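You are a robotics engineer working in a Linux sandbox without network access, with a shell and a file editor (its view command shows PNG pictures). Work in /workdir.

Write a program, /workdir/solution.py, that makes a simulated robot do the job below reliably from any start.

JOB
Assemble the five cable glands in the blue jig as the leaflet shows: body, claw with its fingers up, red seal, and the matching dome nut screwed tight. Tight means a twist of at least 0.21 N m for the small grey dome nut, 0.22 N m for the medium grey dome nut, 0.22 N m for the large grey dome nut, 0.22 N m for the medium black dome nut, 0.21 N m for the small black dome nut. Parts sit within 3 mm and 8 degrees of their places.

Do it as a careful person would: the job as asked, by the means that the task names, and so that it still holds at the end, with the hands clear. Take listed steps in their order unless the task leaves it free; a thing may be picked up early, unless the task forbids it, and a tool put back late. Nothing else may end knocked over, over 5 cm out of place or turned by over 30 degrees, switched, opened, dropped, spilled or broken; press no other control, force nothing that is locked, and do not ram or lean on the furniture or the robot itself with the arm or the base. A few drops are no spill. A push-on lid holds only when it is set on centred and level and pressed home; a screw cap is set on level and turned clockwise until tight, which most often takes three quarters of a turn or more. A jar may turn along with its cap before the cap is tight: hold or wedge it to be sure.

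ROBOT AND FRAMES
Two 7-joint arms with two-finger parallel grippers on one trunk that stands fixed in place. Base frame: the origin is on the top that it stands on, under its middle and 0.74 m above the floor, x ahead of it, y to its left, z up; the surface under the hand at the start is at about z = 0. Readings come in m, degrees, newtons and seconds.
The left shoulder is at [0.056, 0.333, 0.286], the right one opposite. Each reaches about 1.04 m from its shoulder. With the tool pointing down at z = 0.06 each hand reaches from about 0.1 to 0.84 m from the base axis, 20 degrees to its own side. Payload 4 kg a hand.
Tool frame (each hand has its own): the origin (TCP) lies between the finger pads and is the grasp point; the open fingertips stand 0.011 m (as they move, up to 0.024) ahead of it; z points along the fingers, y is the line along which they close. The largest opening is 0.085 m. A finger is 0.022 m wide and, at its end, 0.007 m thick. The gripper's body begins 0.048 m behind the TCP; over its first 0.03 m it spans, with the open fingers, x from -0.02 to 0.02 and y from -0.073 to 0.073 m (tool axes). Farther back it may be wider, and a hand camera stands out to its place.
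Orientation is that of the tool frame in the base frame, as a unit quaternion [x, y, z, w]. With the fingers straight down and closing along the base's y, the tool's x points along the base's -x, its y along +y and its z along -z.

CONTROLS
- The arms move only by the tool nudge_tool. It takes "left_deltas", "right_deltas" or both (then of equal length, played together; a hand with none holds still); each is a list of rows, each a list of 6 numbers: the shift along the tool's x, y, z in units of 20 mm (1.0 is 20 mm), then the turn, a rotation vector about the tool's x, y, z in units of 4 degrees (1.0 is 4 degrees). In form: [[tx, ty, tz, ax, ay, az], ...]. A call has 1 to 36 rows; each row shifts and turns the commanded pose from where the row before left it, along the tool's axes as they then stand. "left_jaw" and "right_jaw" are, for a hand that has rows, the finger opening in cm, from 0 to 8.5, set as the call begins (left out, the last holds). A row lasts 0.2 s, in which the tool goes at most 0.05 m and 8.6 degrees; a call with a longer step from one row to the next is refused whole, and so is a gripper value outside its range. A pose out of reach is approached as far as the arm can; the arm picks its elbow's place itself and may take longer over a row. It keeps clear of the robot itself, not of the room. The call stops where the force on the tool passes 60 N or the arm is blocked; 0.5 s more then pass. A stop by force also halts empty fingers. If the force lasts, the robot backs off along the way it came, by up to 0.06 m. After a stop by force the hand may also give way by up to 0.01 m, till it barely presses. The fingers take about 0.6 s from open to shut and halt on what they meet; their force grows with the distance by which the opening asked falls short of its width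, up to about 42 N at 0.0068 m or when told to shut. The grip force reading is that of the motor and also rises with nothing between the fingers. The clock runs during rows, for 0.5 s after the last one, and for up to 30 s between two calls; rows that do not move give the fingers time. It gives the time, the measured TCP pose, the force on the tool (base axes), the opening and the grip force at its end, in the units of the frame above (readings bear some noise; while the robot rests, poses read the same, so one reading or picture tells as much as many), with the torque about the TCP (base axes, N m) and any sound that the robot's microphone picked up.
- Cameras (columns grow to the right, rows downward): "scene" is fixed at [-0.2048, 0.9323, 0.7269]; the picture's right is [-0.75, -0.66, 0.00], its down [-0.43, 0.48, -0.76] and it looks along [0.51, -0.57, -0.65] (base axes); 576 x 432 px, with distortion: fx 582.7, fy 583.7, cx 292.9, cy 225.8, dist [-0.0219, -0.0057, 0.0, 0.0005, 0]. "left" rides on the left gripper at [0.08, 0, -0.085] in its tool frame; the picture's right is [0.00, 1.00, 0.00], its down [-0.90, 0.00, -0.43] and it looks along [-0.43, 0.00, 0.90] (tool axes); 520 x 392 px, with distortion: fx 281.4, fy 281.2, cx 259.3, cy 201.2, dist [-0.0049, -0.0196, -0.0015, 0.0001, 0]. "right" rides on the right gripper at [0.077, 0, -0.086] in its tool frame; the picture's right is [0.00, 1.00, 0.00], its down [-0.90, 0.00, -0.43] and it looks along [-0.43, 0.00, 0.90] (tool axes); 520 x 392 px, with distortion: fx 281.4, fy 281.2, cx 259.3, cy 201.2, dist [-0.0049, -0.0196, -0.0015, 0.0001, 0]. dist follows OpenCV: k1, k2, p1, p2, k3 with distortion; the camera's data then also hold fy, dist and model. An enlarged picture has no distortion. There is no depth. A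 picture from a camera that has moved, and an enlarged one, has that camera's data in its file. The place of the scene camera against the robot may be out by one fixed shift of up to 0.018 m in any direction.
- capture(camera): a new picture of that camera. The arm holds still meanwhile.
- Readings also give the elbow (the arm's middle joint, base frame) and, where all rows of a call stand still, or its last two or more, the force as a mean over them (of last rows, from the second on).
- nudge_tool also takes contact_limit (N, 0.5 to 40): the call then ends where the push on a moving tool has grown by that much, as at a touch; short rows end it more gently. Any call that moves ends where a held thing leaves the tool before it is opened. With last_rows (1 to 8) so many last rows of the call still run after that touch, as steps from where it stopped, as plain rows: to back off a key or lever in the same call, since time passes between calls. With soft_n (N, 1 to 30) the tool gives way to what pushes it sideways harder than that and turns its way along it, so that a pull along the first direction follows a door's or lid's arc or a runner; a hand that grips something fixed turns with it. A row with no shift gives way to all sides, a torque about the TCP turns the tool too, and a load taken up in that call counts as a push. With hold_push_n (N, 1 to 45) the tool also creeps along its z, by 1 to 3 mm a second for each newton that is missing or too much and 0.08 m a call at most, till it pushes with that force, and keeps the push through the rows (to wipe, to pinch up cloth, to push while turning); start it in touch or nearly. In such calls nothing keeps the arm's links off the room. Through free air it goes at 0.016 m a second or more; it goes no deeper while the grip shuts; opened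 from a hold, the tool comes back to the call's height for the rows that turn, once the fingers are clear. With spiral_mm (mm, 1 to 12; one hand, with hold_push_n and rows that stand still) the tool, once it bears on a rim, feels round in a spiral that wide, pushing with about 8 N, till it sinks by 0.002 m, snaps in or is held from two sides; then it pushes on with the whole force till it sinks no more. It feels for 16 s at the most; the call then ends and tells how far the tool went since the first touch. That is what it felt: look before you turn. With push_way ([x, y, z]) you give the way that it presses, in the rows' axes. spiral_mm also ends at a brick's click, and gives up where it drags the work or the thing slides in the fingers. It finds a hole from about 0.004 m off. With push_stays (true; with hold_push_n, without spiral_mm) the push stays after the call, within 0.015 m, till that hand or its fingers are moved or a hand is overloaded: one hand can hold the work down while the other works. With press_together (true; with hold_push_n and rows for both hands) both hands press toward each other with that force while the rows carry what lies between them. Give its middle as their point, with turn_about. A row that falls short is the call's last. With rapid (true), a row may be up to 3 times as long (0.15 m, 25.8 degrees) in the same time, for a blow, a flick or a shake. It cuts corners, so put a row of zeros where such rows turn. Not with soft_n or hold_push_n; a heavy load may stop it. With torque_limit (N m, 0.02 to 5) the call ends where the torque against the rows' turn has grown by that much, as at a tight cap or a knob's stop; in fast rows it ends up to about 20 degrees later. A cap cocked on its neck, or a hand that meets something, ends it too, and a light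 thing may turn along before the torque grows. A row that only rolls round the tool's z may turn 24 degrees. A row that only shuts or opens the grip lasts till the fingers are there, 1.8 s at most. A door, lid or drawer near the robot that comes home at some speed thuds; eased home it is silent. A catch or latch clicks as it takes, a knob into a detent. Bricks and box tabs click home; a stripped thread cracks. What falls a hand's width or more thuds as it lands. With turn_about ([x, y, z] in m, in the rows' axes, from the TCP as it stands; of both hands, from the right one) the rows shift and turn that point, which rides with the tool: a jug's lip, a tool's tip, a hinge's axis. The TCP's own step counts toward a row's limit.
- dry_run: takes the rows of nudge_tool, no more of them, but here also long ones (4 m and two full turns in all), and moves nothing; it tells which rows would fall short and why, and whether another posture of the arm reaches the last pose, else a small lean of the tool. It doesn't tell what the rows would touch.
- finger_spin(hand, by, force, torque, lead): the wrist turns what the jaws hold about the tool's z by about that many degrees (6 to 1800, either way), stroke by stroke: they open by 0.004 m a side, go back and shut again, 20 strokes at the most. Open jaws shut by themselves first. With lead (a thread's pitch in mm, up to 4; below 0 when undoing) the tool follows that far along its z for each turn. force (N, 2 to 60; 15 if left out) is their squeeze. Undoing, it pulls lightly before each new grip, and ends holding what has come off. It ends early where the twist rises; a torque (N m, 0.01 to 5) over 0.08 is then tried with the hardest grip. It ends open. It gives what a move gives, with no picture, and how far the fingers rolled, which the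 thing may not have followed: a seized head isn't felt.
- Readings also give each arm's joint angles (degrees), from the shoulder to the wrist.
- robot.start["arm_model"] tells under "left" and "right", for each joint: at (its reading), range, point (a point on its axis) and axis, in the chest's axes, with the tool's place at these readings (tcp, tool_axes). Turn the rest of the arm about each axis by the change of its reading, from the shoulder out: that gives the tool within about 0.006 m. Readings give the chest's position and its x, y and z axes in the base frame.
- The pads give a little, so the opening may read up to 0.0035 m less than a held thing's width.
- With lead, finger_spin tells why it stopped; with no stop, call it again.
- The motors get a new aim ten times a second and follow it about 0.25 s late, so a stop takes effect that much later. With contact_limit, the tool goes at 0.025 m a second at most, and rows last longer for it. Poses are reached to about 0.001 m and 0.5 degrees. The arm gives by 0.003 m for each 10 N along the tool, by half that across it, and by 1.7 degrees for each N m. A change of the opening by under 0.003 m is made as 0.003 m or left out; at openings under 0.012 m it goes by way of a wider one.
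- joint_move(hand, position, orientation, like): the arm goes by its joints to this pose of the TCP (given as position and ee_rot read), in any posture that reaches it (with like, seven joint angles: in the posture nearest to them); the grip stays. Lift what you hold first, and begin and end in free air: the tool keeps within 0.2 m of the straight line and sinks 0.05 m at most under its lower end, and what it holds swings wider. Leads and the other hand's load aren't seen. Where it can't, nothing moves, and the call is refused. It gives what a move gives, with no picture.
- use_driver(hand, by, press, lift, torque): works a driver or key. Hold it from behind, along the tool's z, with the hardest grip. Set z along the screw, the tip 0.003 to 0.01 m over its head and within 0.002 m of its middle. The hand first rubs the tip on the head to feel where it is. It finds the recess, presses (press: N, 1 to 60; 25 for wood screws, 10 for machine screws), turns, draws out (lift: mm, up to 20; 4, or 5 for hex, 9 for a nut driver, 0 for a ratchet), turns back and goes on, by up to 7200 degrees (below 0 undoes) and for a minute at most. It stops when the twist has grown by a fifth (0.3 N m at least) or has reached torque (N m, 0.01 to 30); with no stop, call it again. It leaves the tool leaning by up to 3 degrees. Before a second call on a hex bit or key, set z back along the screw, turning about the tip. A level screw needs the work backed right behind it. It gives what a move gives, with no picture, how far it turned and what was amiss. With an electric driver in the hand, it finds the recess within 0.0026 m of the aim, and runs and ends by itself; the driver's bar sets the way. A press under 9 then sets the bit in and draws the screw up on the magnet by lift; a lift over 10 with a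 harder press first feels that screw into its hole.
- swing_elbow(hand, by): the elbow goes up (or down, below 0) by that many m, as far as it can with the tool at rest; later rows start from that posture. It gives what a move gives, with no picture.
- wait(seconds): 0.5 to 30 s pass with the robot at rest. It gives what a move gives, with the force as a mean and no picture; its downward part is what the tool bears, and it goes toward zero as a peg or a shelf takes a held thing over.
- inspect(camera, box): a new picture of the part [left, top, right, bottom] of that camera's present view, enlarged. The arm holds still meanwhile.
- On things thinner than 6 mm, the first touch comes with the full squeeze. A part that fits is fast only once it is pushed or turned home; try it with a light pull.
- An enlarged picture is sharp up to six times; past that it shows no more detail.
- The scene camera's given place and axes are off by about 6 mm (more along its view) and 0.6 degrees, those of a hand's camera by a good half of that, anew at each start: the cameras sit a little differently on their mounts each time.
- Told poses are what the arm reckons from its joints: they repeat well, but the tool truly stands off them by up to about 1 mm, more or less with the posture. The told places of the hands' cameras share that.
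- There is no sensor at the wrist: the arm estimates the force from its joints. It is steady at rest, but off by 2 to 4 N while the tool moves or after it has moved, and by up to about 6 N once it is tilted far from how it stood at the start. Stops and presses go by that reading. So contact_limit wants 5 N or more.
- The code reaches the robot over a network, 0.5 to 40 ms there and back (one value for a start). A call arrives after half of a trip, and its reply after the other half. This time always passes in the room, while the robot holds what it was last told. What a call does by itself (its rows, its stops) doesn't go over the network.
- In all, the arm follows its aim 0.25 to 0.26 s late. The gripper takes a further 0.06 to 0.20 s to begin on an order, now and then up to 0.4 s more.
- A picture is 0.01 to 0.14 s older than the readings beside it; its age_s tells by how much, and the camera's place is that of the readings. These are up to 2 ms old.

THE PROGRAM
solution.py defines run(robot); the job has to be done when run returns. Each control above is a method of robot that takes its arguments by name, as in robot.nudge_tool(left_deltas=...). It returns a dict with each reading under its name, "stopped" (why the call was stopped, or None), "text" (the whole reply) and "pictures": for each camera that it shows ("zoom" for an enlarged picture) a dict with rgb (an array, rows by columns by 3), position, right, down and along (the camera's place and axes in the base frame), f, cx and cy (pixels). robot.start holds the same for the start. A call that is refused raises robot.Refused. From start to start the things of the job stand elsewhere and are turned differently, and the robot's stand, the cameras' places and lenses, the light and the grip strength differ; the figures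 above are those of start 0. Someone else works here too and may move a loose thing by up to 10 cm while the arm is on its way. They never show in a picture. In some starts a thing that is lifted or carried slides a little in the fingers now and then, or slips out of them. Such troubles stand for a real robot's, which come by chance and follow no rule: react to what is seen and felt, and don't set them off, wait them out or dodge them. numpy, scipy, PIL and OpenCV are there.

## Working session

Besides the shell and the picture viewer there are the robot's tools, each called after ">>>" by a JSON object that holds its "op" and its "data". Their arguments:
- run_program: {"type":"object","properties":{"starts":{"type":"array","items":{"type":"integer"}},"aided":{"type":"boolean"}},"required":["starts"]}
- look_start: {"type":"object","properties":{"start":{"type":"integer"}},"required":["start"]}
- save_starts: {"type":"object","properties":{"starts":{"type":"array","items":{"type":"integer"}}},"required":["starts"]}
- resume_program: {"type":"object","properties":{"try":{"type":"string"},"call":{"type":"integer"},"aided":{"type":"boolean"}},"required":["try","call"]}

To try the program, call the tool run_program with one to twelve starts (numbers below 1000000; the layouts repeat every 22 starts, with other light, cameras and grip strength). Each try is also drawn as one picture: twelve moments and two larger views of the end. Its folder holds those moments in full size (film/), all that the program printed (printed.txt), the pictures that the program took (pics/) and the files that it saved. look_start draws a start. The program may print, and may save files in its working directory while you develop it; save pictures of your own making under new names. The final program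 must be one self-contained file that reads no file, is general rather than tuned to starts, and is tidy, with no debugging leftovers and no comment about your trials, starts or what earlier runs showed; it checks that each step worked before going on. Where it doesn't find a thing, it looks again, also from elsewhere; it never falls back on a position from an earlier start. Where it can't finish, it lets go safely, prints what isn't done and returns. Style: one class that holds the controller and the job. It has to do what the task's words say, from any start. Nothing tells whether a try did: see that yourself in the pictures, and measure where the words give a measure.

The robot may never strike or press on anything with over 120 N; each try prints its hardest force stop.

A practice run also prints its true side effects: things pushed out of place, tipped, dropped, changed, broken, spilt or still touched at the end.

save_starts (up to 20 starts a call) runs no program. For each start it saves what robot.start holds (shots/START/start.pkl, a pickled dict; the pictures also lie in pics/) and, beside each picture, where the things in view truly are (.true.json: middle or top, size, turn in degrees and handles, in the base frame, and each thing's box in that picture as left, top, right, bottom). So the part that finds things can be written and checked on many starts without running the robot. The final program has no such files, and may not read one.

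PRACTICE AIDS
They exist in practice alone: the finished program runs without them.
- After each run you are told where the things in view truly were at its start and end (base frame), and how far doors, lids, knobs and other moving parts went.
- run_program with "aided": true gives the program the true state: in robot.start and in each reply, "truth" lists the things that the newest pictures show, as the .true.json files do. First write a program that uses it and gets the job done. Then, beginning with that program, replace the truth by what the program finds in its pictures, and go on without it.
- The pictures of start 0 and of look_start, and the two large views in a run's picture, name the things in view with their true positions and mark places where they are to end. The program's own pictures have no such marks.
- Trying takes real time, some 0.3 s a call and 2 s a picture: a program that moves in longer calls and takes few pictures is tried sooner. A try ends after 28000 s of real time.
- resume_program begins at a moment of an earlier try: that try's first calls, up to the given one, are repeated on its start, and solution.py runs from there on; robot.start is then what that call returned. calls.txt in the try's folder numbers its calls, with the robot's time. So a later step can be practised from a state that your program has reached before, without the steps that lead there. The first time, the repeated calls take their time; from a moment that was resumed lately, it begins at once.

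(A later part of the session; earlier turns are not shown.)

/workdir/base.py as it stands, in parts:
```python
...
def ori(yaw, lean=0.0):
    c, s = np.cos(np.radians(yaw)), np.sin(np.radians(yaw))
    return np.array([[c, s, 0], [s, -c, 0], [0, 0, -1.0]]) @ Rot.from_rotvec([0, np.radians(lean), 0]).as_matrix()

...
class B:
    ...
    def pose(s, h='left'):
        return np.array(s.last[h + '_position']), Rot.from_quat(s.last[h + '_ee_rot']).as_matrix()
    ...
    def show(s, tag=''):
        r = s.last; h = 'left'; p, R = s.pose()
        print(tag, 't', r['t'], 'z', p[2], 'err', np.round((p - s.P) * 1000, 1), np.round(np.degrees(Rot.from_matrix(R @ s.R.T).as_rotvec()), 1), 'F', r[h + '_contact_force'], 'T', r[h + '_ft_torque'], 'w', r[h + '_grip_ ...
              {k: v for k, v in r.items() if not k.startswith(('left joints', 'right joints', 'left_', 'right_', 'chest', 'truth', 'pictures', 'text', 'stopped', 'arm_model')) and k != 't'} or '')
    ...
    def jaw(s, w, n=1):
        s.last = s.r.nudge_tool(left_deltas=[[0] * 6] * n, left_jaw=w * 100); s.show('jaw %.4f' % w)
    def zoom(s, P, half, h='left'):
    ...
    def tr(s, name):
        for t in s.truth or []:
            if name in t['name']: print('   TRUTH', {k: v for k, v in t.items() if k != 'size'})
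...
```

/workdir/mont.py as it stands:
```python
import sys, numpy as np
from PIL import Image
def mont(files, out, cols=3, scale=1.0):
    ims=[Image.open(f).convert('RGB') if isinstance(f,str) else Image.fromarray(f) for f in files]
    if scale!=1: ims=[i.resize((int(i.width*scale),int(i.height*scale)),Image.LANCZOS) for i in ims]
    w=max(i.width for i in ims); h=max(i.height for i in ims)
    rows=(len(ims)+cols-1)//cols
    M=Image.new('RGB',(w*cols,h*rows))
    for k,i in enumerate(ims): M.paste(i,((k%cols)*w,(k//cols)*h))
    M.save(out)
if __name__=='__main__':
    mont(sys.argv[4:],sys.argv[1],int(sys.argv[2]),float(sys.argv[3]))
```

```bash
cd /workdir; D=$(ls -d runs/* | tail -1); cut -c1-260 $D/printed.txt; tail -3 $D/calls.txt;  python3 mont.py pics/a.png 5 0.7 $(ls $D/pics/*.png | grep -v 000_)
```

```text
park [0.3693, -0.3302, 0.3505] [3.8, -0.4, 4.0, 98.9, 0.1, 81.5, 90.3] 3.0
jm [0.25 0.55 0.2 ] like [-49, 6, 0, 122, 0, 52, -41] t 6.7 z 0.1995 err [ 0.2 -0.2 -0.5] [0. 0. 0.] F [-0.8, -0.6, -0.9] T [-0.01, -0.27, -0.01] w 0.0852 g 0.0 J [-44, 6, 6, 122, -1, 52, -39]  
jm [0.169 0.605 0.121] like [-69, 16, 0, 129, 0, 35, -21] t 8.4 z 0.1206 err [-0.3  0.3 -0.7] [-0.1 -0.1  0.2] F [0.4, -0.2, 0.8] T [-0.04, 0.02, -0.09] w 0.0852 g 0.1 J [-66, 16, 3, 129, -2, 34, -20]  
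go [0.169  0.605  0.0413] t 9.8 z 0.0409 err [-0.1 -0.2 -0.4] [-0.2  0.   0.2] F [-1.1, -0.6, -0.2] T [-0.03, -0.24, 0.05] w 0.0464 g 0.1 J [-67, 30, 2, 134, -4, 17, -18]  
jaw 0.0310 t 10.7 z 0.0411 err [-0.2 -0.2 -0.2] [-0.2 -0.1  0.2] F [-1.0, -0.6, -0.3] T [0.0, -0.22, 0.05] w 0.0344 g 17.0 J [-67, 30, 2, 134, -4, 17, -18]  
go [0.169  0.605  0.1213] t 11.8 z 0.1217 err [-0.1  0.   0.4] [-0.2  0.   0.2] F [-1.0, 0.0, -0.9] T [-0.13, -0.26, -0.01] w 0.0344 g 16.6 J [-65, 16, 4, 129, -2, 35, -19]  
jm [0.292 0.472 0.118] like [-32, 14, 0, 133, 0, 32, -58] t 14.4 z 0.1181 err [ 0.2  0.2 -0.2] [-0.2 -0.1  0. ] F [-0.4, 0.5, -0.9] T [0.03, -0.06, 0.14] w 0.0344 g 16.8 J [-32, 14, 0, 133, 0, 32, -58]  
go [0.2918 0.4725 0.0683] t 15.4 z 0.068 err [ 0.3  0.2 -0.3] [-0.2 -0.1  0.2] F [-1.6, -1.8, 0.1] T [0.07, -0.19, 0.01] w 0.0344 g 16.9 J [-32, 23, 0, 137, -1, 20, -57]  
go [0.2918 0.4725 0.0403] t 17.4 z 0.0471 err [ 0.3 -0.6  0. ] [-0.2 -0.1  0.2] F [-0.5, -1.2, 1.1] T [-0.07, -0.21, 0.02] w 0.0344 g 17.4 J [-32, 27, 0, 138, -2, 15, -57] stopped in row 7 (left hand): the force on the tool changed by as much as was asked; the
   TRUTH {'name': 'medium grey gland body', 'centre': [0.292, 0.472, 0.021], 'yaw': -150.0, 'tilt': 1, 'foot_top_z': [0.006, 0.037]}
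jaw 0.0460 t 18.3 z 0.047 err [-0.4  0.1 -0.1] [-0.2 -0.1  0.2] F [-0.3, -0.9, 0.4] T [0.04, -0.1, -0.07] w 0.046 g 0.1 J [-32, 27, 0, 138, -1, 15, -56]  
go [0.2918 0.4725 0.1283] t 19.5 z 0.1281 err [-0.3  0.3 -0.2] [-0.2 -0.2  0.2] F [-0.6, -0.2, -1.0] T [0.0, 0.06, 0.0] w 0.046 g 0.1 J [-31, 13, 2, 133, -1, 35, -57]  
   TRUTH {'name': 'medium grey gland body', 'centre': [0.292, 0.472, 0.021], 'yaw': -150.0, 'tilt': 0, 'foot_top_z': [0.006, 0.036]}
jm [0.391 0.68  0.115] like [-47, 35, 0, 95, 0, 49, -43] t 21.9 z 0.1152 err [-0.3  0.1 -0.2] [-0.3  0.   0.2] F [-1.0, -1.0, -0.4] T [0.09, -0.18, 0.14] w 0.046 g 0.1 J [-46, 35, 1, 95, -1, 50, -42]  
go [0.391  0.68   0.0354] t 23.4 z 0.0351 err [ 0.1 -0.3 -0.3] [0.  0.3 0.1] F [0.2, -1.7, 0.9] T [0.09, -0.09, 0.06] w 0.04 g 0.1 J [-45, 43, 2, 99, -2, 38, -42]  
jaw 0.0250 t 24.3 z 0.0352 err [ 0.2 -0.2 -0.2] [0.  0.3 0.1] F [0.7, -1.2, 1.3] T [0.01, -0.03, -0.01] w 0.0284 g 17.2 J [-45, 43, 2, 99, -2, 38, -42]  
go [0.391  0.68   0.1154] t 25.4 z 0.1158 err [ 0.5 -0.3  0.4] [0.  0.3 0.1] F [-0.2, -0.8, -2.3] T [-0.11, -0.05, -0.1] w 0.0284 g 16.9 J [-45, 35, 3, 95, -2, 50, -42]  
jm [0.292 0.472 0.117] like [-32, 15, 0, 133, 0, 32, -58] t 27.9 z 0.1169 err [0.1 0.1 0. ] [0.  0.3 0.1] F [0.3, 1.2, 1.3] T [-0.21, 0.06, 0.02] w 0.0284 g 17.5 J [-31, 15, 1, 133, 0, 32, -58]  
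go [0.2918 0.4725 0.0769] t 28.8 z 0.0764 err [-0.3 -0.3 -0.5] [0.  0.3 0.1] F [-1.2, -0.6, 0.3] T [-0.07, -0.13, -0.03] w 0.0284 g 17.2 J [-31, 22, 1, 136, -1, 22, -58]  
go [0.2918 0.4725 0.0549] t 30.6 z 0.0605 err [ 0.5 -0.3  0. ] [0.1 0.1 0.1] F [-1.3, -0.4, 1.5] T [-0.2, -0.14, 0.11] w 0.0284 g 16.7 J [-31, 24, 1, 137, -1, 18, -57] stopped in row 6 (left hand): the force on the tool changed by as much as was asked; the com
jaw 0.0400 t 31.6 z 0.0604 err [ 0.5 -0.3 -0.1] [0.1 0.1 0.1] F [-1.3, -0.4, 1.5] T [-0.19, -0.14, 0.11] w 0.0396 g 0.0 J [-31, 24, 1, 137, -1, 18, -57]  
go [0.2918 0.4725 0.1369] t 32.7 z 0.1379 err [-0.4 -0.5  1. ] [ 0.2 -0.   0.2] F [-0.1, 0.7, -1.4] T [-0.18, -0.11, -0.07] w 0.0396 g 0.0 J [-30, 11, 2, 132, 0, 37, -58]  
   TRUTH {'name': 'medium claw', 'centre': [0.456, 0.448, 0.009], 'yaw': 67.0, 'tilt': 0, 'foot_top_z': [0.0, 0.018]}
   TRUTH {'name': 'medium claw', 'centre': [0.292, 0.473, 0.035], 'yaw': -180.0, 'tilt': 0, 'foot_top_z': [0.026, 0.044]}
jm [0.29  0.676 0.114] like [-57, 29, 0, 109, 0, 43, -33] t 34.7 z 0.114 err [-0.1  0.8 -0.3] [0.1 0.1 0.1] F [0.1, -0.6, -0.9] T [0.06, 0.01, 0.03] w 0.0396 g 0.1 J [-55, 29, 2, 108, -1, 43, -32]  
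go [0.29   0.676  0.0343] t 36.1 z 0.0338 err [-0.1  0.  -0.5] [0.1 0.2 0.1] F [-1.6, -0.6, 0.4] T [-0.09, -0.21, 0.08] w 0.0396 g 0.0 J [-55, 38, 2, 112, -2, 30, -32]  
jaw 0.0230 t 37.0 z 0.0338 err [-0.1  0.  -0.5] [0.1 0.2 0.1] F [-1.6, -0.2, 0.3] T [-0.14, -0.19, 0.11] w 0.0276 g 20.2 J [-55, 38, 2, 112, -2, 30, -32]  
go [0.29   0.676  0.1143] t 38.1 z 0.1151 err [ 0.  -0.1  0.8] [0.2 0.1 0.1] F [-2.4, -0.3, -1.1] T [-0.04, -0.47, -0.03] w 0.0276 g 19.6 J [-54, 28, 3, 109, -2, 43, -32]  
jm [0.292 0.472 0.123] like [-32, 14, 0, 133, 0, 33, -58] t 40.2 z 0.1226 err [-0.4 -0.5 -0.2] [0.1 0.1 0.1] F [-1.2, 1.0, 1.0] T [-0.1, -0.23, -0.11] w 0.0276 g 19.7 J [-30, 14, 2, 133, -1, 33, -58]  
go [0.2918 0.4725 0.0828] t 41.1 z 0.0831 err [ 0.1 -0.4  0.3] [0.1 0.2 0.2] F [0.1, -0.5, 0.2] T [-0.12, -0.04, 0.13] w 0.0276 g 19.5 J [-30, 20, 2, 136, -2, 24, -57]  
go [0.2918 0.4725 0.0808] t 41.9 z 0.0809 err [ 0.3 -0.4  0.1] [0.1 0.1 0.2] F [-0.4, -0.9, 0.5] T [0.03, -0.06, 0.08] w 0.0276 g 20.1 J [-30, 21, 2, 136, -2, 23, -57]  
go [0.2918 0.4725 0.0788] t 42.6 z 0.0787 err [ 0.  -0.6 -0.1] [0.1 0.2 0.2] F [-0.7, -0.9, 0.7] T [0.08, -0.1, 0.08] w 0.0276 g 19.9 J [-30, 21, 2, 136, -2, 23, -57]  
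go [0.2918 0.4725 0.0768] t 43.3 z 0.0764 err [-0.1 -0.6 -0.4] [0.1 0.2 0.2] F [-0.7, -0.8, 0.0] T [0.09, -0.17, 0.13] w 0.0276 g 20.0 J [-30, 21, 2, 136, -2, 22, -57]  
go [0.2918 0.4725 0.0748] t 44.0 z 0.075 err [ 0.2 -0.4  0.2] [0.1 0.1 0.2] F [-0.2, -0.8, -0.5] T [0.1, -0.16, 0.03] w 0.0276 g 20.1 J [-30, 22, 2, 136, -2, 22, -56]  
go [0.2918 0.4725 0.0728] t 44.8 z 0.0729 err [ 0.3 -0.4  0.1] [0.1 0.2 0.2] F [0.1, -0.7, -0.1] T [0.1, -0.05, -0.02] w 0.0276 g 20.6 J [-30, 22, 2, 137, -2, 21, -56]  
go [0.2918 0.4725 0.0708] t 45.5 z 0.0706 err [ 0.3 -0.5 -0.2] [0.1 0.2 0.2] F [-0.2, 0.0, -0.5] T [-0.1, -0.06, 0.0] w 0.0276 g 19.8 J [-30, 22, 2, 137, -2, 21, -56]  
go [0.2918 0.4725 0.0688] t 46.2 z 0.0685 err [ 0.3 -0.5 -0.3] [0.1 0.2 0.2] F [0.0, 0.0, 0.4] T [-0.11, -0.16, 0.07] w 0.0276 g 20.0 J [-30, 23, 2, 137, -2, 20, -56]  
   TRUTH {'name': 'medium seal', 'centre': [0.291, 0.472, 0.043], 'yaw': 175.0, 'tilt': 0, 'foot_top_z': [0.035, 0.051]}
jaw 0.0410 t 47.2 z 0.0685 err [ 0.2 -0.6 -0.3] [0.1 0.2 0.2] F [0.1, 0.1, 0.5] T [-0.12, -0.15, 0.07] w 0.0416 g 0.0 J [-30, 23, 2, 137, -2, 20, -56]  
go [0.2918 0.4725 0.1428] t 48.3 z 0.143 err [-0.5  0.1  0.2] [0.2 0.1 0.2] F [-0.1, -0.5, -1.3] T [0.01, 0.0, -0.06] w 0.0412 g 0.2 J [-28, 10, 4, 131, -1, 38, -57]  
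   TRUTH {'name': 'medium seal', 'centre': [0.291, 0.472, 0.04], 'yaw': 173.0, 'tilt': 0, 'foot_top_z': [0.032, 0.048]}
jaw 0.0850 t 49.5 z 0.1427 err [-0.3  0.2 -0.1] [0.1 0.1 0.2] F [-0.2, -0.6, -1.1] T [0.02, -0.02, -0.06] w 0.0852 g 0.0 J [-29, 11, 4, 131, -1, 38, -57]  
jm [0.37  0.252 0.15 ] like [14, 15, 0, 123, 0, 42, -14] t 52.4 z 0.1501 err [ 0.1 -0.3  0.1] [0.5 0.  0.1] F [-0.7, 1.0, -0.1] T [-0.14, -0.11, 0.0] w 0.0852 g 0.1 J [14, 15, 0, 123, 1, 42, -15]  
jm [0.39 0.36 0.09] like [-37, 31, 0, 133, -63, 40, -25] t 56.3 z 0.0898 err [ 0.  -0.1 -0.2] [-0.   0.1  0.1] F [0.9, -1.5, -0.4] T [0.09, 0.2, -0.2] w 0.0852 g 0.0 J [-37, 31, 1, 133, -63, 40, -25]  
jm [0.39 0.3  0.15] like [5, 16, 0, 121, 0, 43, -105] t 61.2 z 0.1495 err [-0.4 -0.1 -0.5] [-0.1 -0.2 -0. ] F [-1.4, -0.9, -0.1] T [0.09, -0.35, -0.06] w 0.0852 g 0.1 J [8, 16, 4, 121, -2, 42, -103]  
jm [0.458 0.252 0.107] like [11, 29, 0, 111, 0, 41, -113] t 62.5 z 0.1064 err [-0.4  0.  -1. ] [ 0.3  0.4 -0.1] F [-1.5, 0.2, -0.7] T [-0.11, -0.11, 0.09] w 0.0852 g 0.1 J [12, 29, 2, 111, -1, 41, -112]  
go [0.458  0.252  0.0274] t 63.8 z 0.0274 err [ 0.4 -0.2  0. ] [ 0.2  0.3 -0.1] F [-0.6, -0.9, 1.1] T [0.04, -0.3, -0.01] w 0.0584 g 0.0 J [12, 38, 2, 114, -2, 28, -111]  
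jaw 0.0360 t 65.4 z 0.0278 err [ 0.1 -0.1  0.4] [-0.2 -0.  -0.1] F [0.2, -0.8, -0.7] T [0.04, -0.08, -0.07] w 0.042 g 24.5 J [12, 38, 2, 114, -2, 28, -111]  
go [0.458  0.252  0.1074] t 66.6 z 0.1079 err [-0.4 -0.5  0.5] [-0.1 -0.1 -0.2] F [-0.8, -1.0, -1.1] T [-0.02, -0.09, -0.12] w 0.042 g 24.7 J [13, 28, 3, 111, -2, 41, -111]  
   TRUTH {'name': 'medium grey dome nut', 'centre': [0.457, 0.251, 0.093], 'yaw': -168.0, 'tilt': 0, 'foot_top_z': [0.081, 0.105]}
jm [0.292 0.472 0.118] like [-32, 14, 0, 133, 0, 32, -28] t 71.5 z 0.1185 err [0.4 0.  0.1] [ 0.1 -0.1  0.1] F [1.1, -0.6, -0.1] T [0.13, 0.17, -0.17] w 0.042 g 24.6 J [-32, 14, 0, 133, 0, 32, -28]  
go [0.2918 0.4725 0.0784] t 72.5 z 0.0782 err [-0.2 -0.6 -0.2] [ 0.1 -0.1  0.1] F [-0.9, -1.0, 0.8] T [0.0, -0.24, 0.01] w 0.042 g 24.5 J [-31, 21, 1, 137, -1, 22, -28]  
go [0.2918 0.4725 0.0484] t 74.4 z 0.0602 err [0.6 0.  0. ] [ 0.1 -0.1  0.1] F [-0.7, -0.3, 0.5] T [-0.07, -0.18, -0.06] w 0.042 g 24.7 J [-31, 24, 1, 138, -1, 18, -27] stopped in row 7 (left hand): the force on the tool changed by as much as was asked; the co
   TRUTH {'name': 'medium grey dome nut', 'centre': [0.292, 0.472, 0.046], 'yaw': 150.0, 'tilt': 0, 'foot_top_z': [0.033, 0.058]}
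   TRUTH {'name': 'medium seal', 'centre': [0.291, 0.471, 0.04], 'yaw': 173.0, 'tilt': 0, 'foot_top_z': [0.032, 0.048]}
58 72.5 s nudge_tool
59 74.4 s nudge_tool
60 74.5 s inspect
```

View /workdir/pics/a.png

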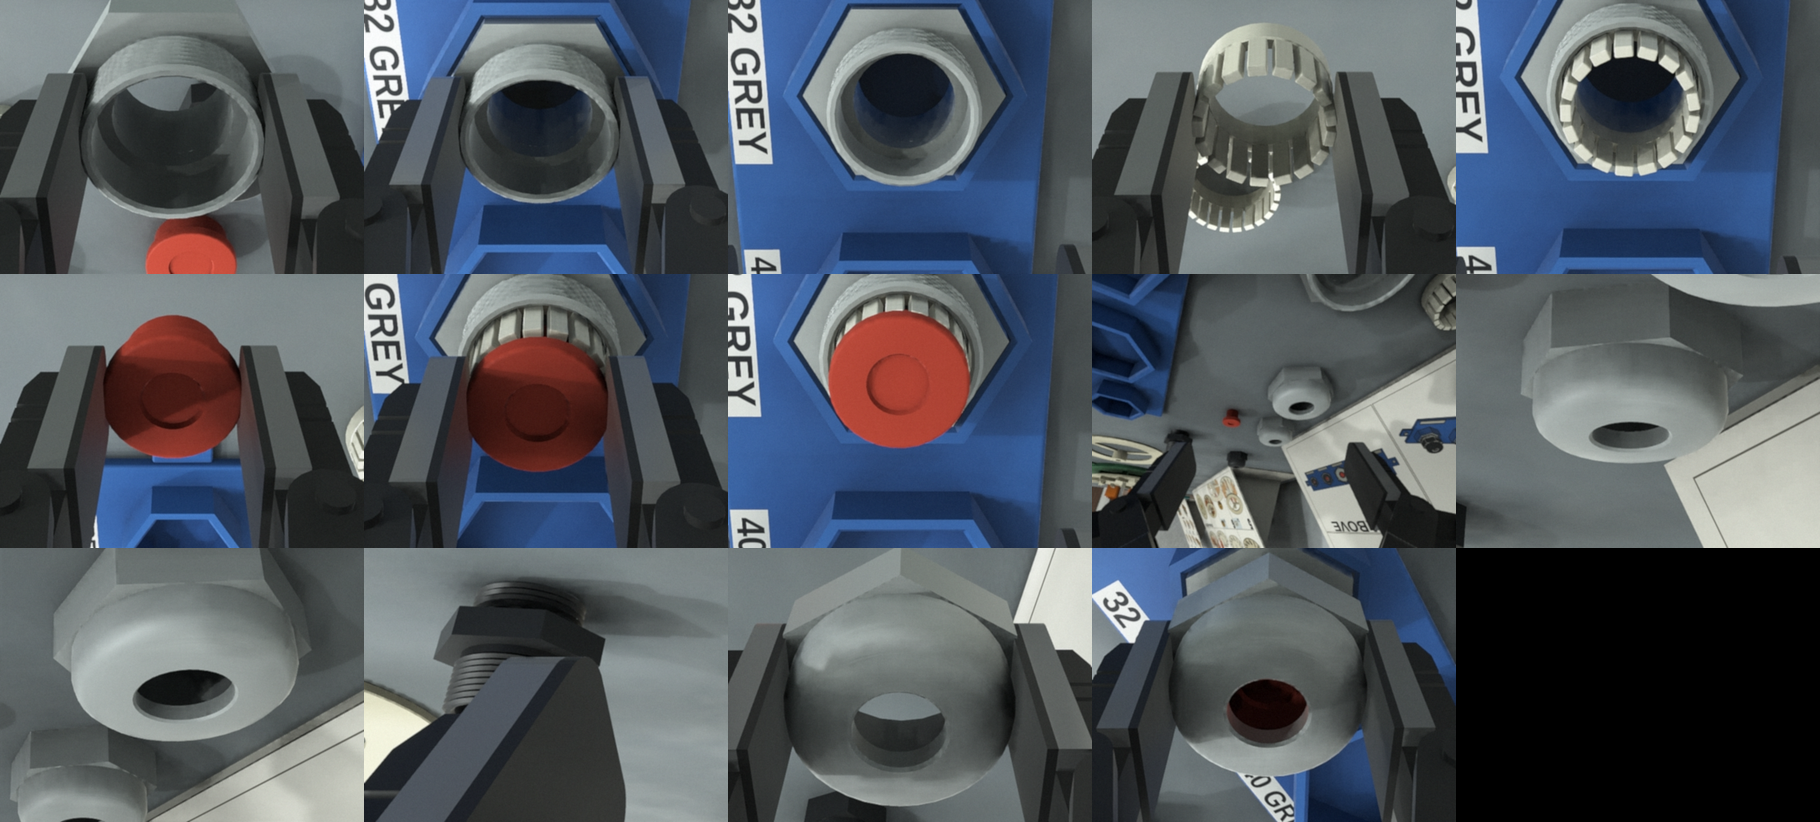

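```bash
cd /workdir; cat > exp.py <<'EOF'
def run(robot):
    b = B(robot); K = (0.2918, 0.4725)
    b.P[:2] = K; b.R = ori(60)
    def turn(deg, n, dz=0, **kw):
        b.last = robot.nudge_tool(left_deltas=[[0, 0, dz / n / 0.02, 0, 0, deg / n / 4]] * n, **kw)
        b.P[2] = b.pose()[0][2]; b.R = b.pose()[1]
        b.show('turn %s' % deg); b.truth = b.last.get('truth'); b.tr('medium grey dome')
    for i in range(3): turn(60, 5, hold_push_n=5, torque_limit=0.3)
    for k in range(3):
        b.jaw(0.058); turn(-300, 15); b.jaw(0.036)
        for i in range(5):
            turn(60, 5, hold_push_n=5, torque_limit=0.3)
            if b.last['stopped']: break
        if b.last['stopped']: break
    b.zoom([*K, 0.04], 0.045); b.tr('medium grey dome'); b.tr('medium grey gland')
    for i in range(10): turn(3, 1)
EOF
cat base.py exp.py > solution.py
```

```text
(no output)
```

>>> {"op": "resume_program", "data": {"try": "runs/009_start0", "call": 60, "aided": true}}

```text
start 0: the program ran to its end; ended at 142 s after 38 calls; force stops 0; side effects: cg nut2 is still touched; picture: runs/010_start0/film.png
truly, at the start (base frame, m): small grey gland body middle [0.185, 0.403, 0.015], turned 48.0 degrees; small claw middle [0.1, 0.531, 0.009], turned -14.0 degrees; medium grey gland body middle [0.169, 0.605, 0.015], turned -150.0 degrees; medium claw middle [0.456, 0.448, 0.009], turned 67.0 degrees; large grey gland body middle [0.386, 0.438, 0.015], turned -180.0 degrees; large claw middle [0.376, 0.592, 0.009], turned 58.0 degrees; large seal middle [0.175, 0.47, 0.008], turned -10.0 degrees; medium black gland body middle [0.08, 0.443, 0.015], turned -177.0 degrees; medium claw middle [0.391, 0.68, 0.009], turned -180.0 degrees; medium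 seal middle [0.29, 0.676, 0.008], turned 175.0 degrees; small black gland body middle [0.356, 0.16, 0.015], turned 173.0 degrees; small claw middle [0.473, 0.585, 0.009], turned 82.0 degrees; small seal middle [0.399, 0.256, 0.008], turned 162.0 degrees; small grey dome nut middle [0.423, 0.501, 0.012], turned -88.0 degrees; medium grey dome nut middle [0.458, 0.252, 0.012], turned -168.0 degrees; large grey dome nut middle [0.437, 0.332, 0.012], turned -177.0 degrees
truly, at the end (base frame, m): small grey gland body middle [0.185, 0.403, 0.015], turned 48.0 degrees; small claw middle [0.1, 0.531, 0.009], turned -14.0 degrees; medium grey gland body middle [0.292, 0.472, 0.021], turned -152.0 degrees; medium claw middle [0.456, 0.448, 0.009], turned 67.0 degrees; large grey gland body middle [0.386, 0.438, 0.015], turned -180.0 degrees; large claw middle [0.376, 0.592, 0.009], turned 58.0 degrees; large seal middle [0.175, 0.47, 0.008], turned -10.0 degrees; medium black gland body middle [0.08, 0.443, 0.015], turned -177.0 degrees; medium claw middle [0.292, 0.472, 0.035], turned 174.0 degrees; medium seal middle [0.292, 0.472, 0.04], turned 167.0 degrees; small black gland body middle [0.356, 0.16, 0.015], turned 173.0 degrees; small claw middle [0.473, 0.585, 0.009], turned 82.0 degrees; small grey dome nut middle [0.423, 0.501, 0.012], turned -88.0 degrees; medium grey dome nut middle [0.292, 0.472, 0.041], turned 120.0 degrees; large grey dome nut middle [0.437, 0.332, 0.012], turned -177.0 degrees; medium black dome nut middle [0.189, 0.531, 0.012], turned -82.0 degrees
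z 0.0521 err [ 0.3 -0.3  0. ] [0. 0. 0.] F [-0.4, -1.9, 3.8] T [-0.19, -0.19, 0.0] w 0.042 g 24.4 J [-43, 27, -14, 138, 22, 17, 135]  
   TRUTH {'name': 'medium grey dome nut', 'centre': [0.292, 0.472, 0.041], 'yaw': 144.0, 'tilt': 0, 'foot_top_z': [0.029, 0.054]}
turn 3 t 137.0 z 0.052 err [ 0.4 -0.4  0. ] [0. 0. 0.] F [0.5, -3.1, 4.5] T [-0.1, -0.04, 0.11] w 0.042 g 24.4 J [-44, 27, -15, 137, 23, 17, 137]  
   TRUTH {'name': 'medium grey dome nut', 'centre': [0.292, 0.472, 0.041], 'yaw': 141.0, 'tilt': 0, 'foot_top_z': [0.029, 0.054]}
turn 3 t 137.8 z 0.0521 err [ 0.3 -0.3  0. ] [0. 0. 0.] F [0.3, -3.2, 4.1] T [-0.01, -0.01, 0.17] w 0.042 g 24.4 J [-44, 27, -16, 137, 24, 17, 139]  
   TRUTH {'name': 'medium grey dome nut', 'centre': [0.292, 0.472, 0.041], 'yaw': 138.0, 'tilt': 0, 'foot_top_z': [0.029, 0.054]}
turn 3 t 138.5 z 0.052 err [ 0.4 -0.4  0. ] [0. 0. 0.] F [-0.1, -2.5, 3.3] T [-0.12, -0.07, 0.08] w 0.042 g 24.1 J [-45, 28, -16, 137, 25, 18, 140]  
   TRUTH {'name': 'medium grey dome nut', 'centre': [0.292, 0.472, 0.041], 'yaw': 135.0, 'tilt': 0, 'foot_top_z': [0.029, 0.053]}
turn 3 t 139.2 z 0.052 err [ 0.4 -0.3  0. ] [0. 0. 0.] F [0.3, -3.4, 3.4] T [0.0, -0.05, -0.02] w 0.042 g 24.4 J [-46, 28, -18, 137, 26, 18, 143]  
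   TRUTH {'name': 'medium grey dome nut', 'centre': [0.292, 0.472, 0.041], 'yaw': 132.0, 'tilt': 0, 'foot_top_z': [0.029, 0.054]}
turn 3 t 140.0 z 0.052 err [ 0.5 -0.5  0. ] [0. 0. 0.] F [-0.1, -3.2, 2.8] T [-0.21, -0.2, 0.09] w 0.042 g 24.3 J [-46, 28, -18, 137, 28, 18, 144]  
   TRUTH {'name': 'medium grey dome nut', 'centre': [0.292, 0.472, 0.041], 'yaw': 129.0, 'tilt': 0, 'foot_top_z': [0.029, 0.053]}
turn 3 t 140.7 z 0.052 err [ 0.4 -0.4  0. ] [0. 0. 0.] F [-0.2, -2.5, 3.0] T [-0.06, -0.04, 0.15] w 0.042 g 24.9 J [-47, 28, -19, 137, 29, 18, 146]  
   TRUTH {'name': 'medium grey dome nut', 'centre': [0.292, 0.472, 0.041], 'yaw': 126.0, 'tilt': 0, 'foot_top_z': [0.029, 0.054]}
turn 3 t 141.4 z 0.052 err [ 0.5 -0.5  0. ] [0. 0. 0.] F [-0.8, -3.6, 4.0] T [-0.11, -0.28, 0.12] w 0.042 g 24.6 J [-47, 28, -20, 137, 30, 18, 148]  
   TRUTH {'name': 'medium grey dome nut', 'centre': [0.292, 0.472, 0.041], 'yaw': 123.0, 'tilt': 0, 'foot_top_z': [0.029, 0.053]}
turn 3 t 142.2 z 0.052 err [ 0.4 -0.4  0. ] [0. 0. 0.] F [-0.4, -2.4, 3.9] T [-0.06, -0.13, 0.14] w 0.042 g 24.8 J [-48, 28, -21, 137, 31, 19, 150]  
   TRUTH {'name': 'medium grey dome nut', 'centre': [0.292, 0.472, 0.041], 'yaw': 120.0, 'tilt': 0, 'foot_top_z': [0.029, 0.053]}
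```

```bash
cd /workdir; D=$(ls -d runs/* | tail -1); cut -c1-360 $D/printed.txt | sed "s/'name': 'medium grey dome nut', //"
```

```text
turn 60 t 77.2 z 0.0602 err [ 1.  -0.2  0. ] [0. 0. 0.] F [1.0, -2.0, 5.5] T [-0.01, -0.25, 0.02] w 0.042 g 24.7 J [-43, 26, -15, 137, 20, 19, 11]  
   TRUTH {'centre': [0.292, 0.472, 0.046], 'yaw': 90.0, 'tilt': 0, 'foot_top_z': [0.033, 0.058]}
turn 60 t 79.3 z 0.0599 err [ 1.  -0.8  0. ] [0. 0. 0.] F [1.0, -2.0, 3.7] T [0.06, 0.05, -0.03] w 0.042 g 24.6 J [-55, 28, -31, 136, 38, 23, 52]  
   TRUTH {'centre': [0.292, 0.472, 0.045], 'yaw': 30.0, 'tilt': 0, 'foot_top_z': [0.033, 0.058]}
turn 60 t 81.5 z 0.0596 err [ 0.4 -1.   0. ] [0. 0. 0.] F [-0.1, -3.1, 3.9] T [-0.12, -0.48, -0.03] w 0.042 g 24.7 J [-66, 34, -46, 136, 53, 30, 96]  
   TRUTH {'centre': [0.292, 0.472, 0.045], 'yaw': -30.0, 'tilt': 0, 'foot_top_z': [0.033, 0.057]}
jaw 0.0580 t 83.0 z 0.0596 err [ 0.4 -1.   0. ] [-0.1 -0.1 -0.2] F [-1.3, -0.6, -0.9] T [-0.03, -0.34, -0.04] w 0.058 g 0.1 J [-66, 34, -46, 136, 53, 30, 96]  
turn -300 t 87.1 z 0.0581 err [0.  0.5 0. ] [0. 0. 0.] F [-0.6, -0.9, -0.1] T [0.08, -0.09, -0.02] w 0.058 g 0.1 J [-2, 28, 39, 139, -45, 25, -100]  
   TRUTH {'centre': [0.292, 0.472, 0.045], 'yaw': -30.0, 'tilt': 0, 'foot_top_z': [0.033, 0.057]}
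jaw 0.0360 t 88.6 z 0.0578 err [ 0.   0.2 -0.3] [ 0.   0.  -0.7] F [-1.5, -0.9, -0.5] T [0.08, -0.23, 0.02] w 0.042 g 25.0 J [-2, 28, 39, 139, -45, 25, -100]  
turn 60 t 90.7 z 0.0578 err [0.6 0.2 0. ] [0. 0. 0.] F [-2.1, -0.1, 5.5] T [-0.07, -0.35, 0.08] w 0.042 g 25.2 J [-14, 26, 23, 138, -29, 20, -58]  
   TRUTH {'centre': [0.292, 0.472, 0.045], 'yaw': -90.0, 'tilt': 1, 'foot_top_z': [0.032, 0.057]}
turn 60 t 92.7 z 0.0575 err [0.9 0.  0. ] [0. 0. 0.] F [0.4, -1.5, 4.6] T [0.02, -0.21, 0.07] w 0.042 g 24.5 J [-27, 25, 6, 138, -9, 17, -18]  
   TRUTH {'centre': [0.292, 0.472, 0.044], 'yaw': -150.0, 'tilt': 0, 'foot_top_z': [0.032, 0.057]}
turn 60 t 94.8 z 0.0571 err [ 1.4 -0.4  0. ] [0. 0. 0.] F [-1.2, -1.4, 5.1] T [-0.13, -0.44, 0.02] w 0.042 g 24.8 J [-39, 26, -9, 137, 12, 17, 19]  
   TRUTH {'centre': [0.292, 0.472, 0.044], 'yaw': 151.0, 'tilt': 0, 'foot_top_z': [0.032, 0.057]}
turn 60 t 96.9 z 0.0569 err [ 1.  -0.8  0. ] [0. 0. 0.] F [-0.1, -2.8, 2.5] T [0.21, -0.08, 0.09] w 0.042 g 24.7 J [-51, 28, -25, 137, 33, 20, 58]  
   TRUTH {'centre': [0.292, 0.472, 0.044], 'yaw': 91.0, 'tilt': 1, 'foot_top_z': [0.031, 0.057]}
turn 60 t 99.0 z 0.0567 err [ 0.4 -0.9  0. ] [0. 0. 0.] F [0.9, -2.6, 2.1] T [-0.01, 0.06, 0.15] w 0.042 g 24.4 J [-62, 32, -41, 136, 50, 27, 100]  
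   TRUTH {'centre': [0.292, 0.472, 0.044], 'yaw': 30.0, 'tilt': 1, 'foot_top_z': [0.031, 0.056]}
jaw 0.0580 t 99.9 z 0.0555 err [-0.3 -0.3 -1.2] [0.  0.  0.5] F [0.3, -0.7, -1.2] T [0.11, 0.06, 0.12] w 0.058 g 0.0 J [-62, 32, -40, 137, 50, 27, 99]  
turn -300 t 103.9 z 0.056 err [ 0.  -0.2  0. ] [0. 0. 0.] F [0.2, -2.2, 0.2] T [0.19, -0.05, 0.14] w 0.058 g 0.2 J [6, 33, 52, 139, -56, 32, -88]  
   TRUTH {'centre': [0.292, 0.472, 0.044], 'yaw': 30.0, 'tilt': 0, 'foot_top_z': [0.031, 0.056]}
jaw 0.0360 t 105.6 z 0.0558 err [ 0.  -0.2 -0.2] [ 0.  -0.  -0.6] F [0.2, -1.7, 0.8] T [0.08, -0.02, 0.11] w 0.042 g 24.9 J [6, 33, 52, 139, -56, 31, -88]  
turn 60 t 107.7 z 0.0556 err [0.2 0.3 0. ] [0. 0. 0.] F [-1.5, -0.3, 6.6] T [-0.03, -0.07, 0.07] w 0.042 g 24.4 J [-5, 28, 35, 139, -43, 24, -42]  
   TRUTH {'centre': [0.292, 0.472, 0.043], 'yaw': -30.0, 'tilt': 0, 'foot_top_z': [0.031, 0.056]}
turn 60 t 109.7 z 0.0554 err [0.8 0.  0. ] [0. 0. 0.] F [-0.4, 0.2, 5.9] T [0.1, -0.24, 0.0] w 0.042 g 24.1 J [-18, 26, 18, 138, -26, 18, -2]  
   TRUTH {'centre': [0.292, 0.472, 0.043], 'yaw': -90.0, 'tilt': 0, 'foot_top_z': [0.031, 0.056]}
turn 60 t 111.8 z 0.0551 err [ 1.  -0.4  0. ] [0. 0. 0.] F [1.4, -1.5, 6.3] T [0.21, -0.15, 0.08] w 0.042 g 25.1 J [-30, 25, 2, 138, -4, 16, 36]  
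   TRUTH {'centre': [0.292, 0.472, 0.043], 'yaw': -150.0, 'tilt': 0, 'foot_top_z': [0.03, 0.056]}
turn 60 t 113.9 z 0.0548 err [ 1.1 -0.4  0. ] [0. 0. 0.] F [-0.5, -2.0, 7.0] T [0.18, -0.16, -0.02] w 0.042 g 24.4 J [-42, 27, -14, 137, 19, 18, 72]  
   TRUTH {'centre': [0.292, 0.472, 0.043], 'yaw': 150.0, 'tilt': 0, 'foot_top_z': [0.03, 0.055]}
turn 60 t 116.6 z 0.0547 err [ 0.3 -0.9  0. ] [0. 0. 0.] F [-0.6, -2.5, 7.0] T [0.1, -0.04, 0.04] w 0.042 g 24.9 J [-54, 29, -29, 137, 40, 21, 110]  
   TRUTH {'centre': [0.292, 0.472, 0.042], 'yaw': 90.0, 'tilt': 0, 'foot_top_z': [0.03, 0.055]}
jaw 0.0580 t 118.2 z 0.0547 err [ 0.4 -0.9  0. ] [0.1 0.1 0.2] F [-0.8, -0.7, 0.1] T [0.12, -0.06, 0.01] w 0.058 g 0.1 J [-54, 29, -29, 137, 40, 21, 110]  
turn -300 t 122.2 z 0.0533 err [1.2 0.  0. ] [0. 0. 0.] F [-0.7, 0.0, -0.2] T [-0.07, -0.06, -0.07] w 0.058 g 0.1 J [16, 43, 69, 139, -65, 44, -76]  
   TRUTH {'centre': [0.292, 0.472, 0.042], 'yaw': 91.0, 'tilt': 0, 'foot_top_z': [0.03, 0.055]}
jaw 0.0360 t 123.8 z 0.0532 err [ 0.4  0.  -0.1] [-0.   0.  -0.1] F [-0.3, -0.2, 0.2] T [-0.08, -0.02, 0.0] w 0.042 g 24.7 J [15, 42, 69, 139, -65, 44, -76]  
turn 60 t 126.5 z 0.053 err [ 0.5 -0.2  0. ] [0. 0. 0.] F [-0.8, -1.6, 7.3] T [0.14, -0.01, 0.08] w 0.042 g 24.8 J [8, 35, 55, 139, -58, 33, -25]  
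   TRUTH {'centre': [0.292, 0.472, 0.042], 'yaw': 30.0, 'tilt': 0, 'foot_top_z': [0.03, 0.055]}
turn 60 t 128.6 z 0.0528 err [ 0.5 -0.2  0. ] [0. 0. 0.] F [-1.6, -1.0, 3.4] T [-0.02, -0.19, 0.03] w 0.042 g 24.4 J [-3, 29, 38, 139, -47, 24, 21]  
   TRUTH {'centre': [0.292, 0.472, 0.042], 'yaw': -30.0, 'tilt': 0, 'foot_top_z': [0.03, 0.054]}
turn 60 t 130.7 z 0.0525 err [ 0.2 -0.4  0. ] [0. 0. 0.] F [-1.7, -0.7, 5.1] T [-0.02, -0.08, 0.04] w 0.042 g 25.0 J [-17, 27, 19, 138, -28, 18, 62]  
   TRUTH {'centre': [0.292, 0.472, 0.042], 'yaw': -90.0, 'tilt': 0, 'foot_top_z': [0.029, 0.054]}
turn 60 t 132.7 z 0.0523 err [ 0.2 -0.4  0. ] [0. 0. 0.] F [-0.5, -0.3, 3.7] T [0.01, 0.0, 0.08] w 0.042 g 24.8 J [-30, 26, 3, 138, -5, 16, 97]  
   TRUTH {'centre': [0.292, 0.472, 0.042], 'yaw': -150.0, 'tilt': 0, 'foot_top_z': [0.029, 0.054]}
turn 60 t 134.8 z 0.0521 err [ 0.3 -0.3  0. ] [0. 0. 0.] F [1.5, -3.4, 2.8] T [-0.11, -0.18, 0.04] w 0.042 g 24.5 J [-42, 27, -13, 138, 19, 17, 132]  
   TRUTH {'centre': [0.292, 0.472, 0.041], 'yaw': 150.0, 'tilt': 0, 'foot_top_z': [0.029, 0.054]}
   TRUTH {'centre': [0.292, 0.472, 0.041], 'yaw': 150.0, 'tilt': 0, 'foot_top_z': [0.029, 0.054]}
   TRUTH {'name': 'medium grey gland body', 'centre': [0.292, 0.472, 0.021], 'yaw': -152.0, 'tilt': 0, 'foot_top_z': [0.006, 0.036]}
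turn 3 t 135.6 z 0.0521 err [ 0.4 -0.4  0. ] [0. 0. 0.] F [0.1, -2.7, 3.5] T [-0.18, -0.22, 0.06] w 0.042 g 24.5 J [-42, 27, -13, 138, 21, 17, 134]  
   TRUTH {'centre': [0.292, 0.472, 0.041], 'yaw': 147.0, 'tilt': 0, 'foot_top_z': [0.029, 0.054]}
turn 3 t 136.3 z 0.0521 err [ 0.3 -0.3  0. ] [0. 0. 0.] F [-0.4, -1.9, 3.8] T [-0.19, -0.19, 0.0] w 0.042 g 24.4 J [-43, 27, -14, 138, 22, 17, 135]  
   TRUTH {'centre': [0.292, 0.472, 0.041], 'yaw': 144.0, 'tilt': 0, 'foot_top_z': [0.029, 0.054]}
turn 3 t 137.0 z 0.052 err [ 0.4 -0.4  0. ] [0. 0. 0.] F [0.5, -3.1, 4.5] T [-0.1, -0.04, 0.11] w 0.042 g 24.4 J [-44, 27, -15, 137, 23, 17, 137]  
   TRUTH {'centre': [0.292, 0.472, 0.041], 'yaw': 141.0, 'tilt': 0, 'foot_top_z': [0.029, 0.054]}
turn 3 t 137.8 z 0.0521 err [ 0.3 -0.3  0. ] [0. 0. 0.] F [0.3, -3.2, 4.1] T [-0.01, -0.01, 0.17] w 0.042 g 24.4 J [-44, 27, -16, 137, 24, 17, 139]  
   TRUTH {'centre': [0.292, 0.472, 0.041], 'yaw': 138.0, 'tilt': 0, 'foot_top_z': [0.029, 0.054]}
turn 3 t 138.5 z 0.052 err [ 0.4 -0.4  0. ] [0. 0. 0.] F [-0.1, -2.5, 3.3] T [-0.12, -0.07, 0.08] w 0.042 g 24.1 J [-45, 28, -16, 137, 25, 18, 140]  
   TRUTH {'centre': [0.292, 0.472, 0.041], 'yaw': 135.0, 'tilt': 0, 'foot_top_z': [0.029, 0.053]}
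turn 3 t 139.2 z 0.052 err [ 0.4 -0.3  0. ] [0. 0. 0.] F [0.3, -3.4, 3.4] T [0.0, -0.05, -0.02] w 0.042 g 24.4 J [-46, 28, -18, 137, 26, 18, 143]  
   TRUTH {'centre': [0.292, 0.472, 0.041], 'yaw': 132.0, 'tilt': 0, 'foot_top_z': [0.029, 0.054]}
turn 3 t 140.0 z 0.052 err [ 0.5 -0.5  0. ] [0. 0. 0.] F [-0.1, -3.2, 2.8] T [-0.21, -0.2, 0.09] w 0.042 g 24.3 J [-46, 28, -18, 137, 28, 18, 144]  
   TRUTH {'centre': [0.292, 0.472, 0.041], 'yaw': 129.0, 'tilt': 0, 'foot_top_z': [0.029, 0.053]}
turn 3 t 140.7 z 0.052 err [ 0.4 -0.4  0. ] [0. 0. 0.] F [-0.2, -2.5, 3.0] T [-0.06, -0.04, 0.15] w 0.042 g 24.9 J [-47, 28, -19, 137, 29, 18, 146]  
   TRUTH {'centre': [0.292, 0.472, 0.041], 'yaw': 126.0, 'tilt': 0, 'foot_top_z': [0.029, 0.054]}
turn 3 t 141.4 z 0.052 err [ 0.5 -0.5  0. ] [0. 0. 0.] F [-0.8, -3.6, 4.0] T [-0.11, -0.28, 0.12] w 0.042 g 24.6 J [-47, 28, -20, 137, 30, 18, 148]  
   TRUTH {'centre': [0.292, 0.472, 0.041], 'yaw': 123.0, 'tilt': 0, 'foot_top_z': [0.029, 0.053]}
turn 3 t 142.2 z 0.052 err [ 0.4 -0.4  0. ] [0. 0. 0.] F [-0.4, -2.4, 3.9] T [-0.06, -0.13, 0.14] w 0.042 g 24.8 J [-48, 28, -21, 137, 31, 19, 150]  
   TRUTH {'centre': [0.292, 0.472, 0.041], 'yaw': 120.0, 'tilt': 0, 'foot_top_z': [0.029, 0.053]}
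```

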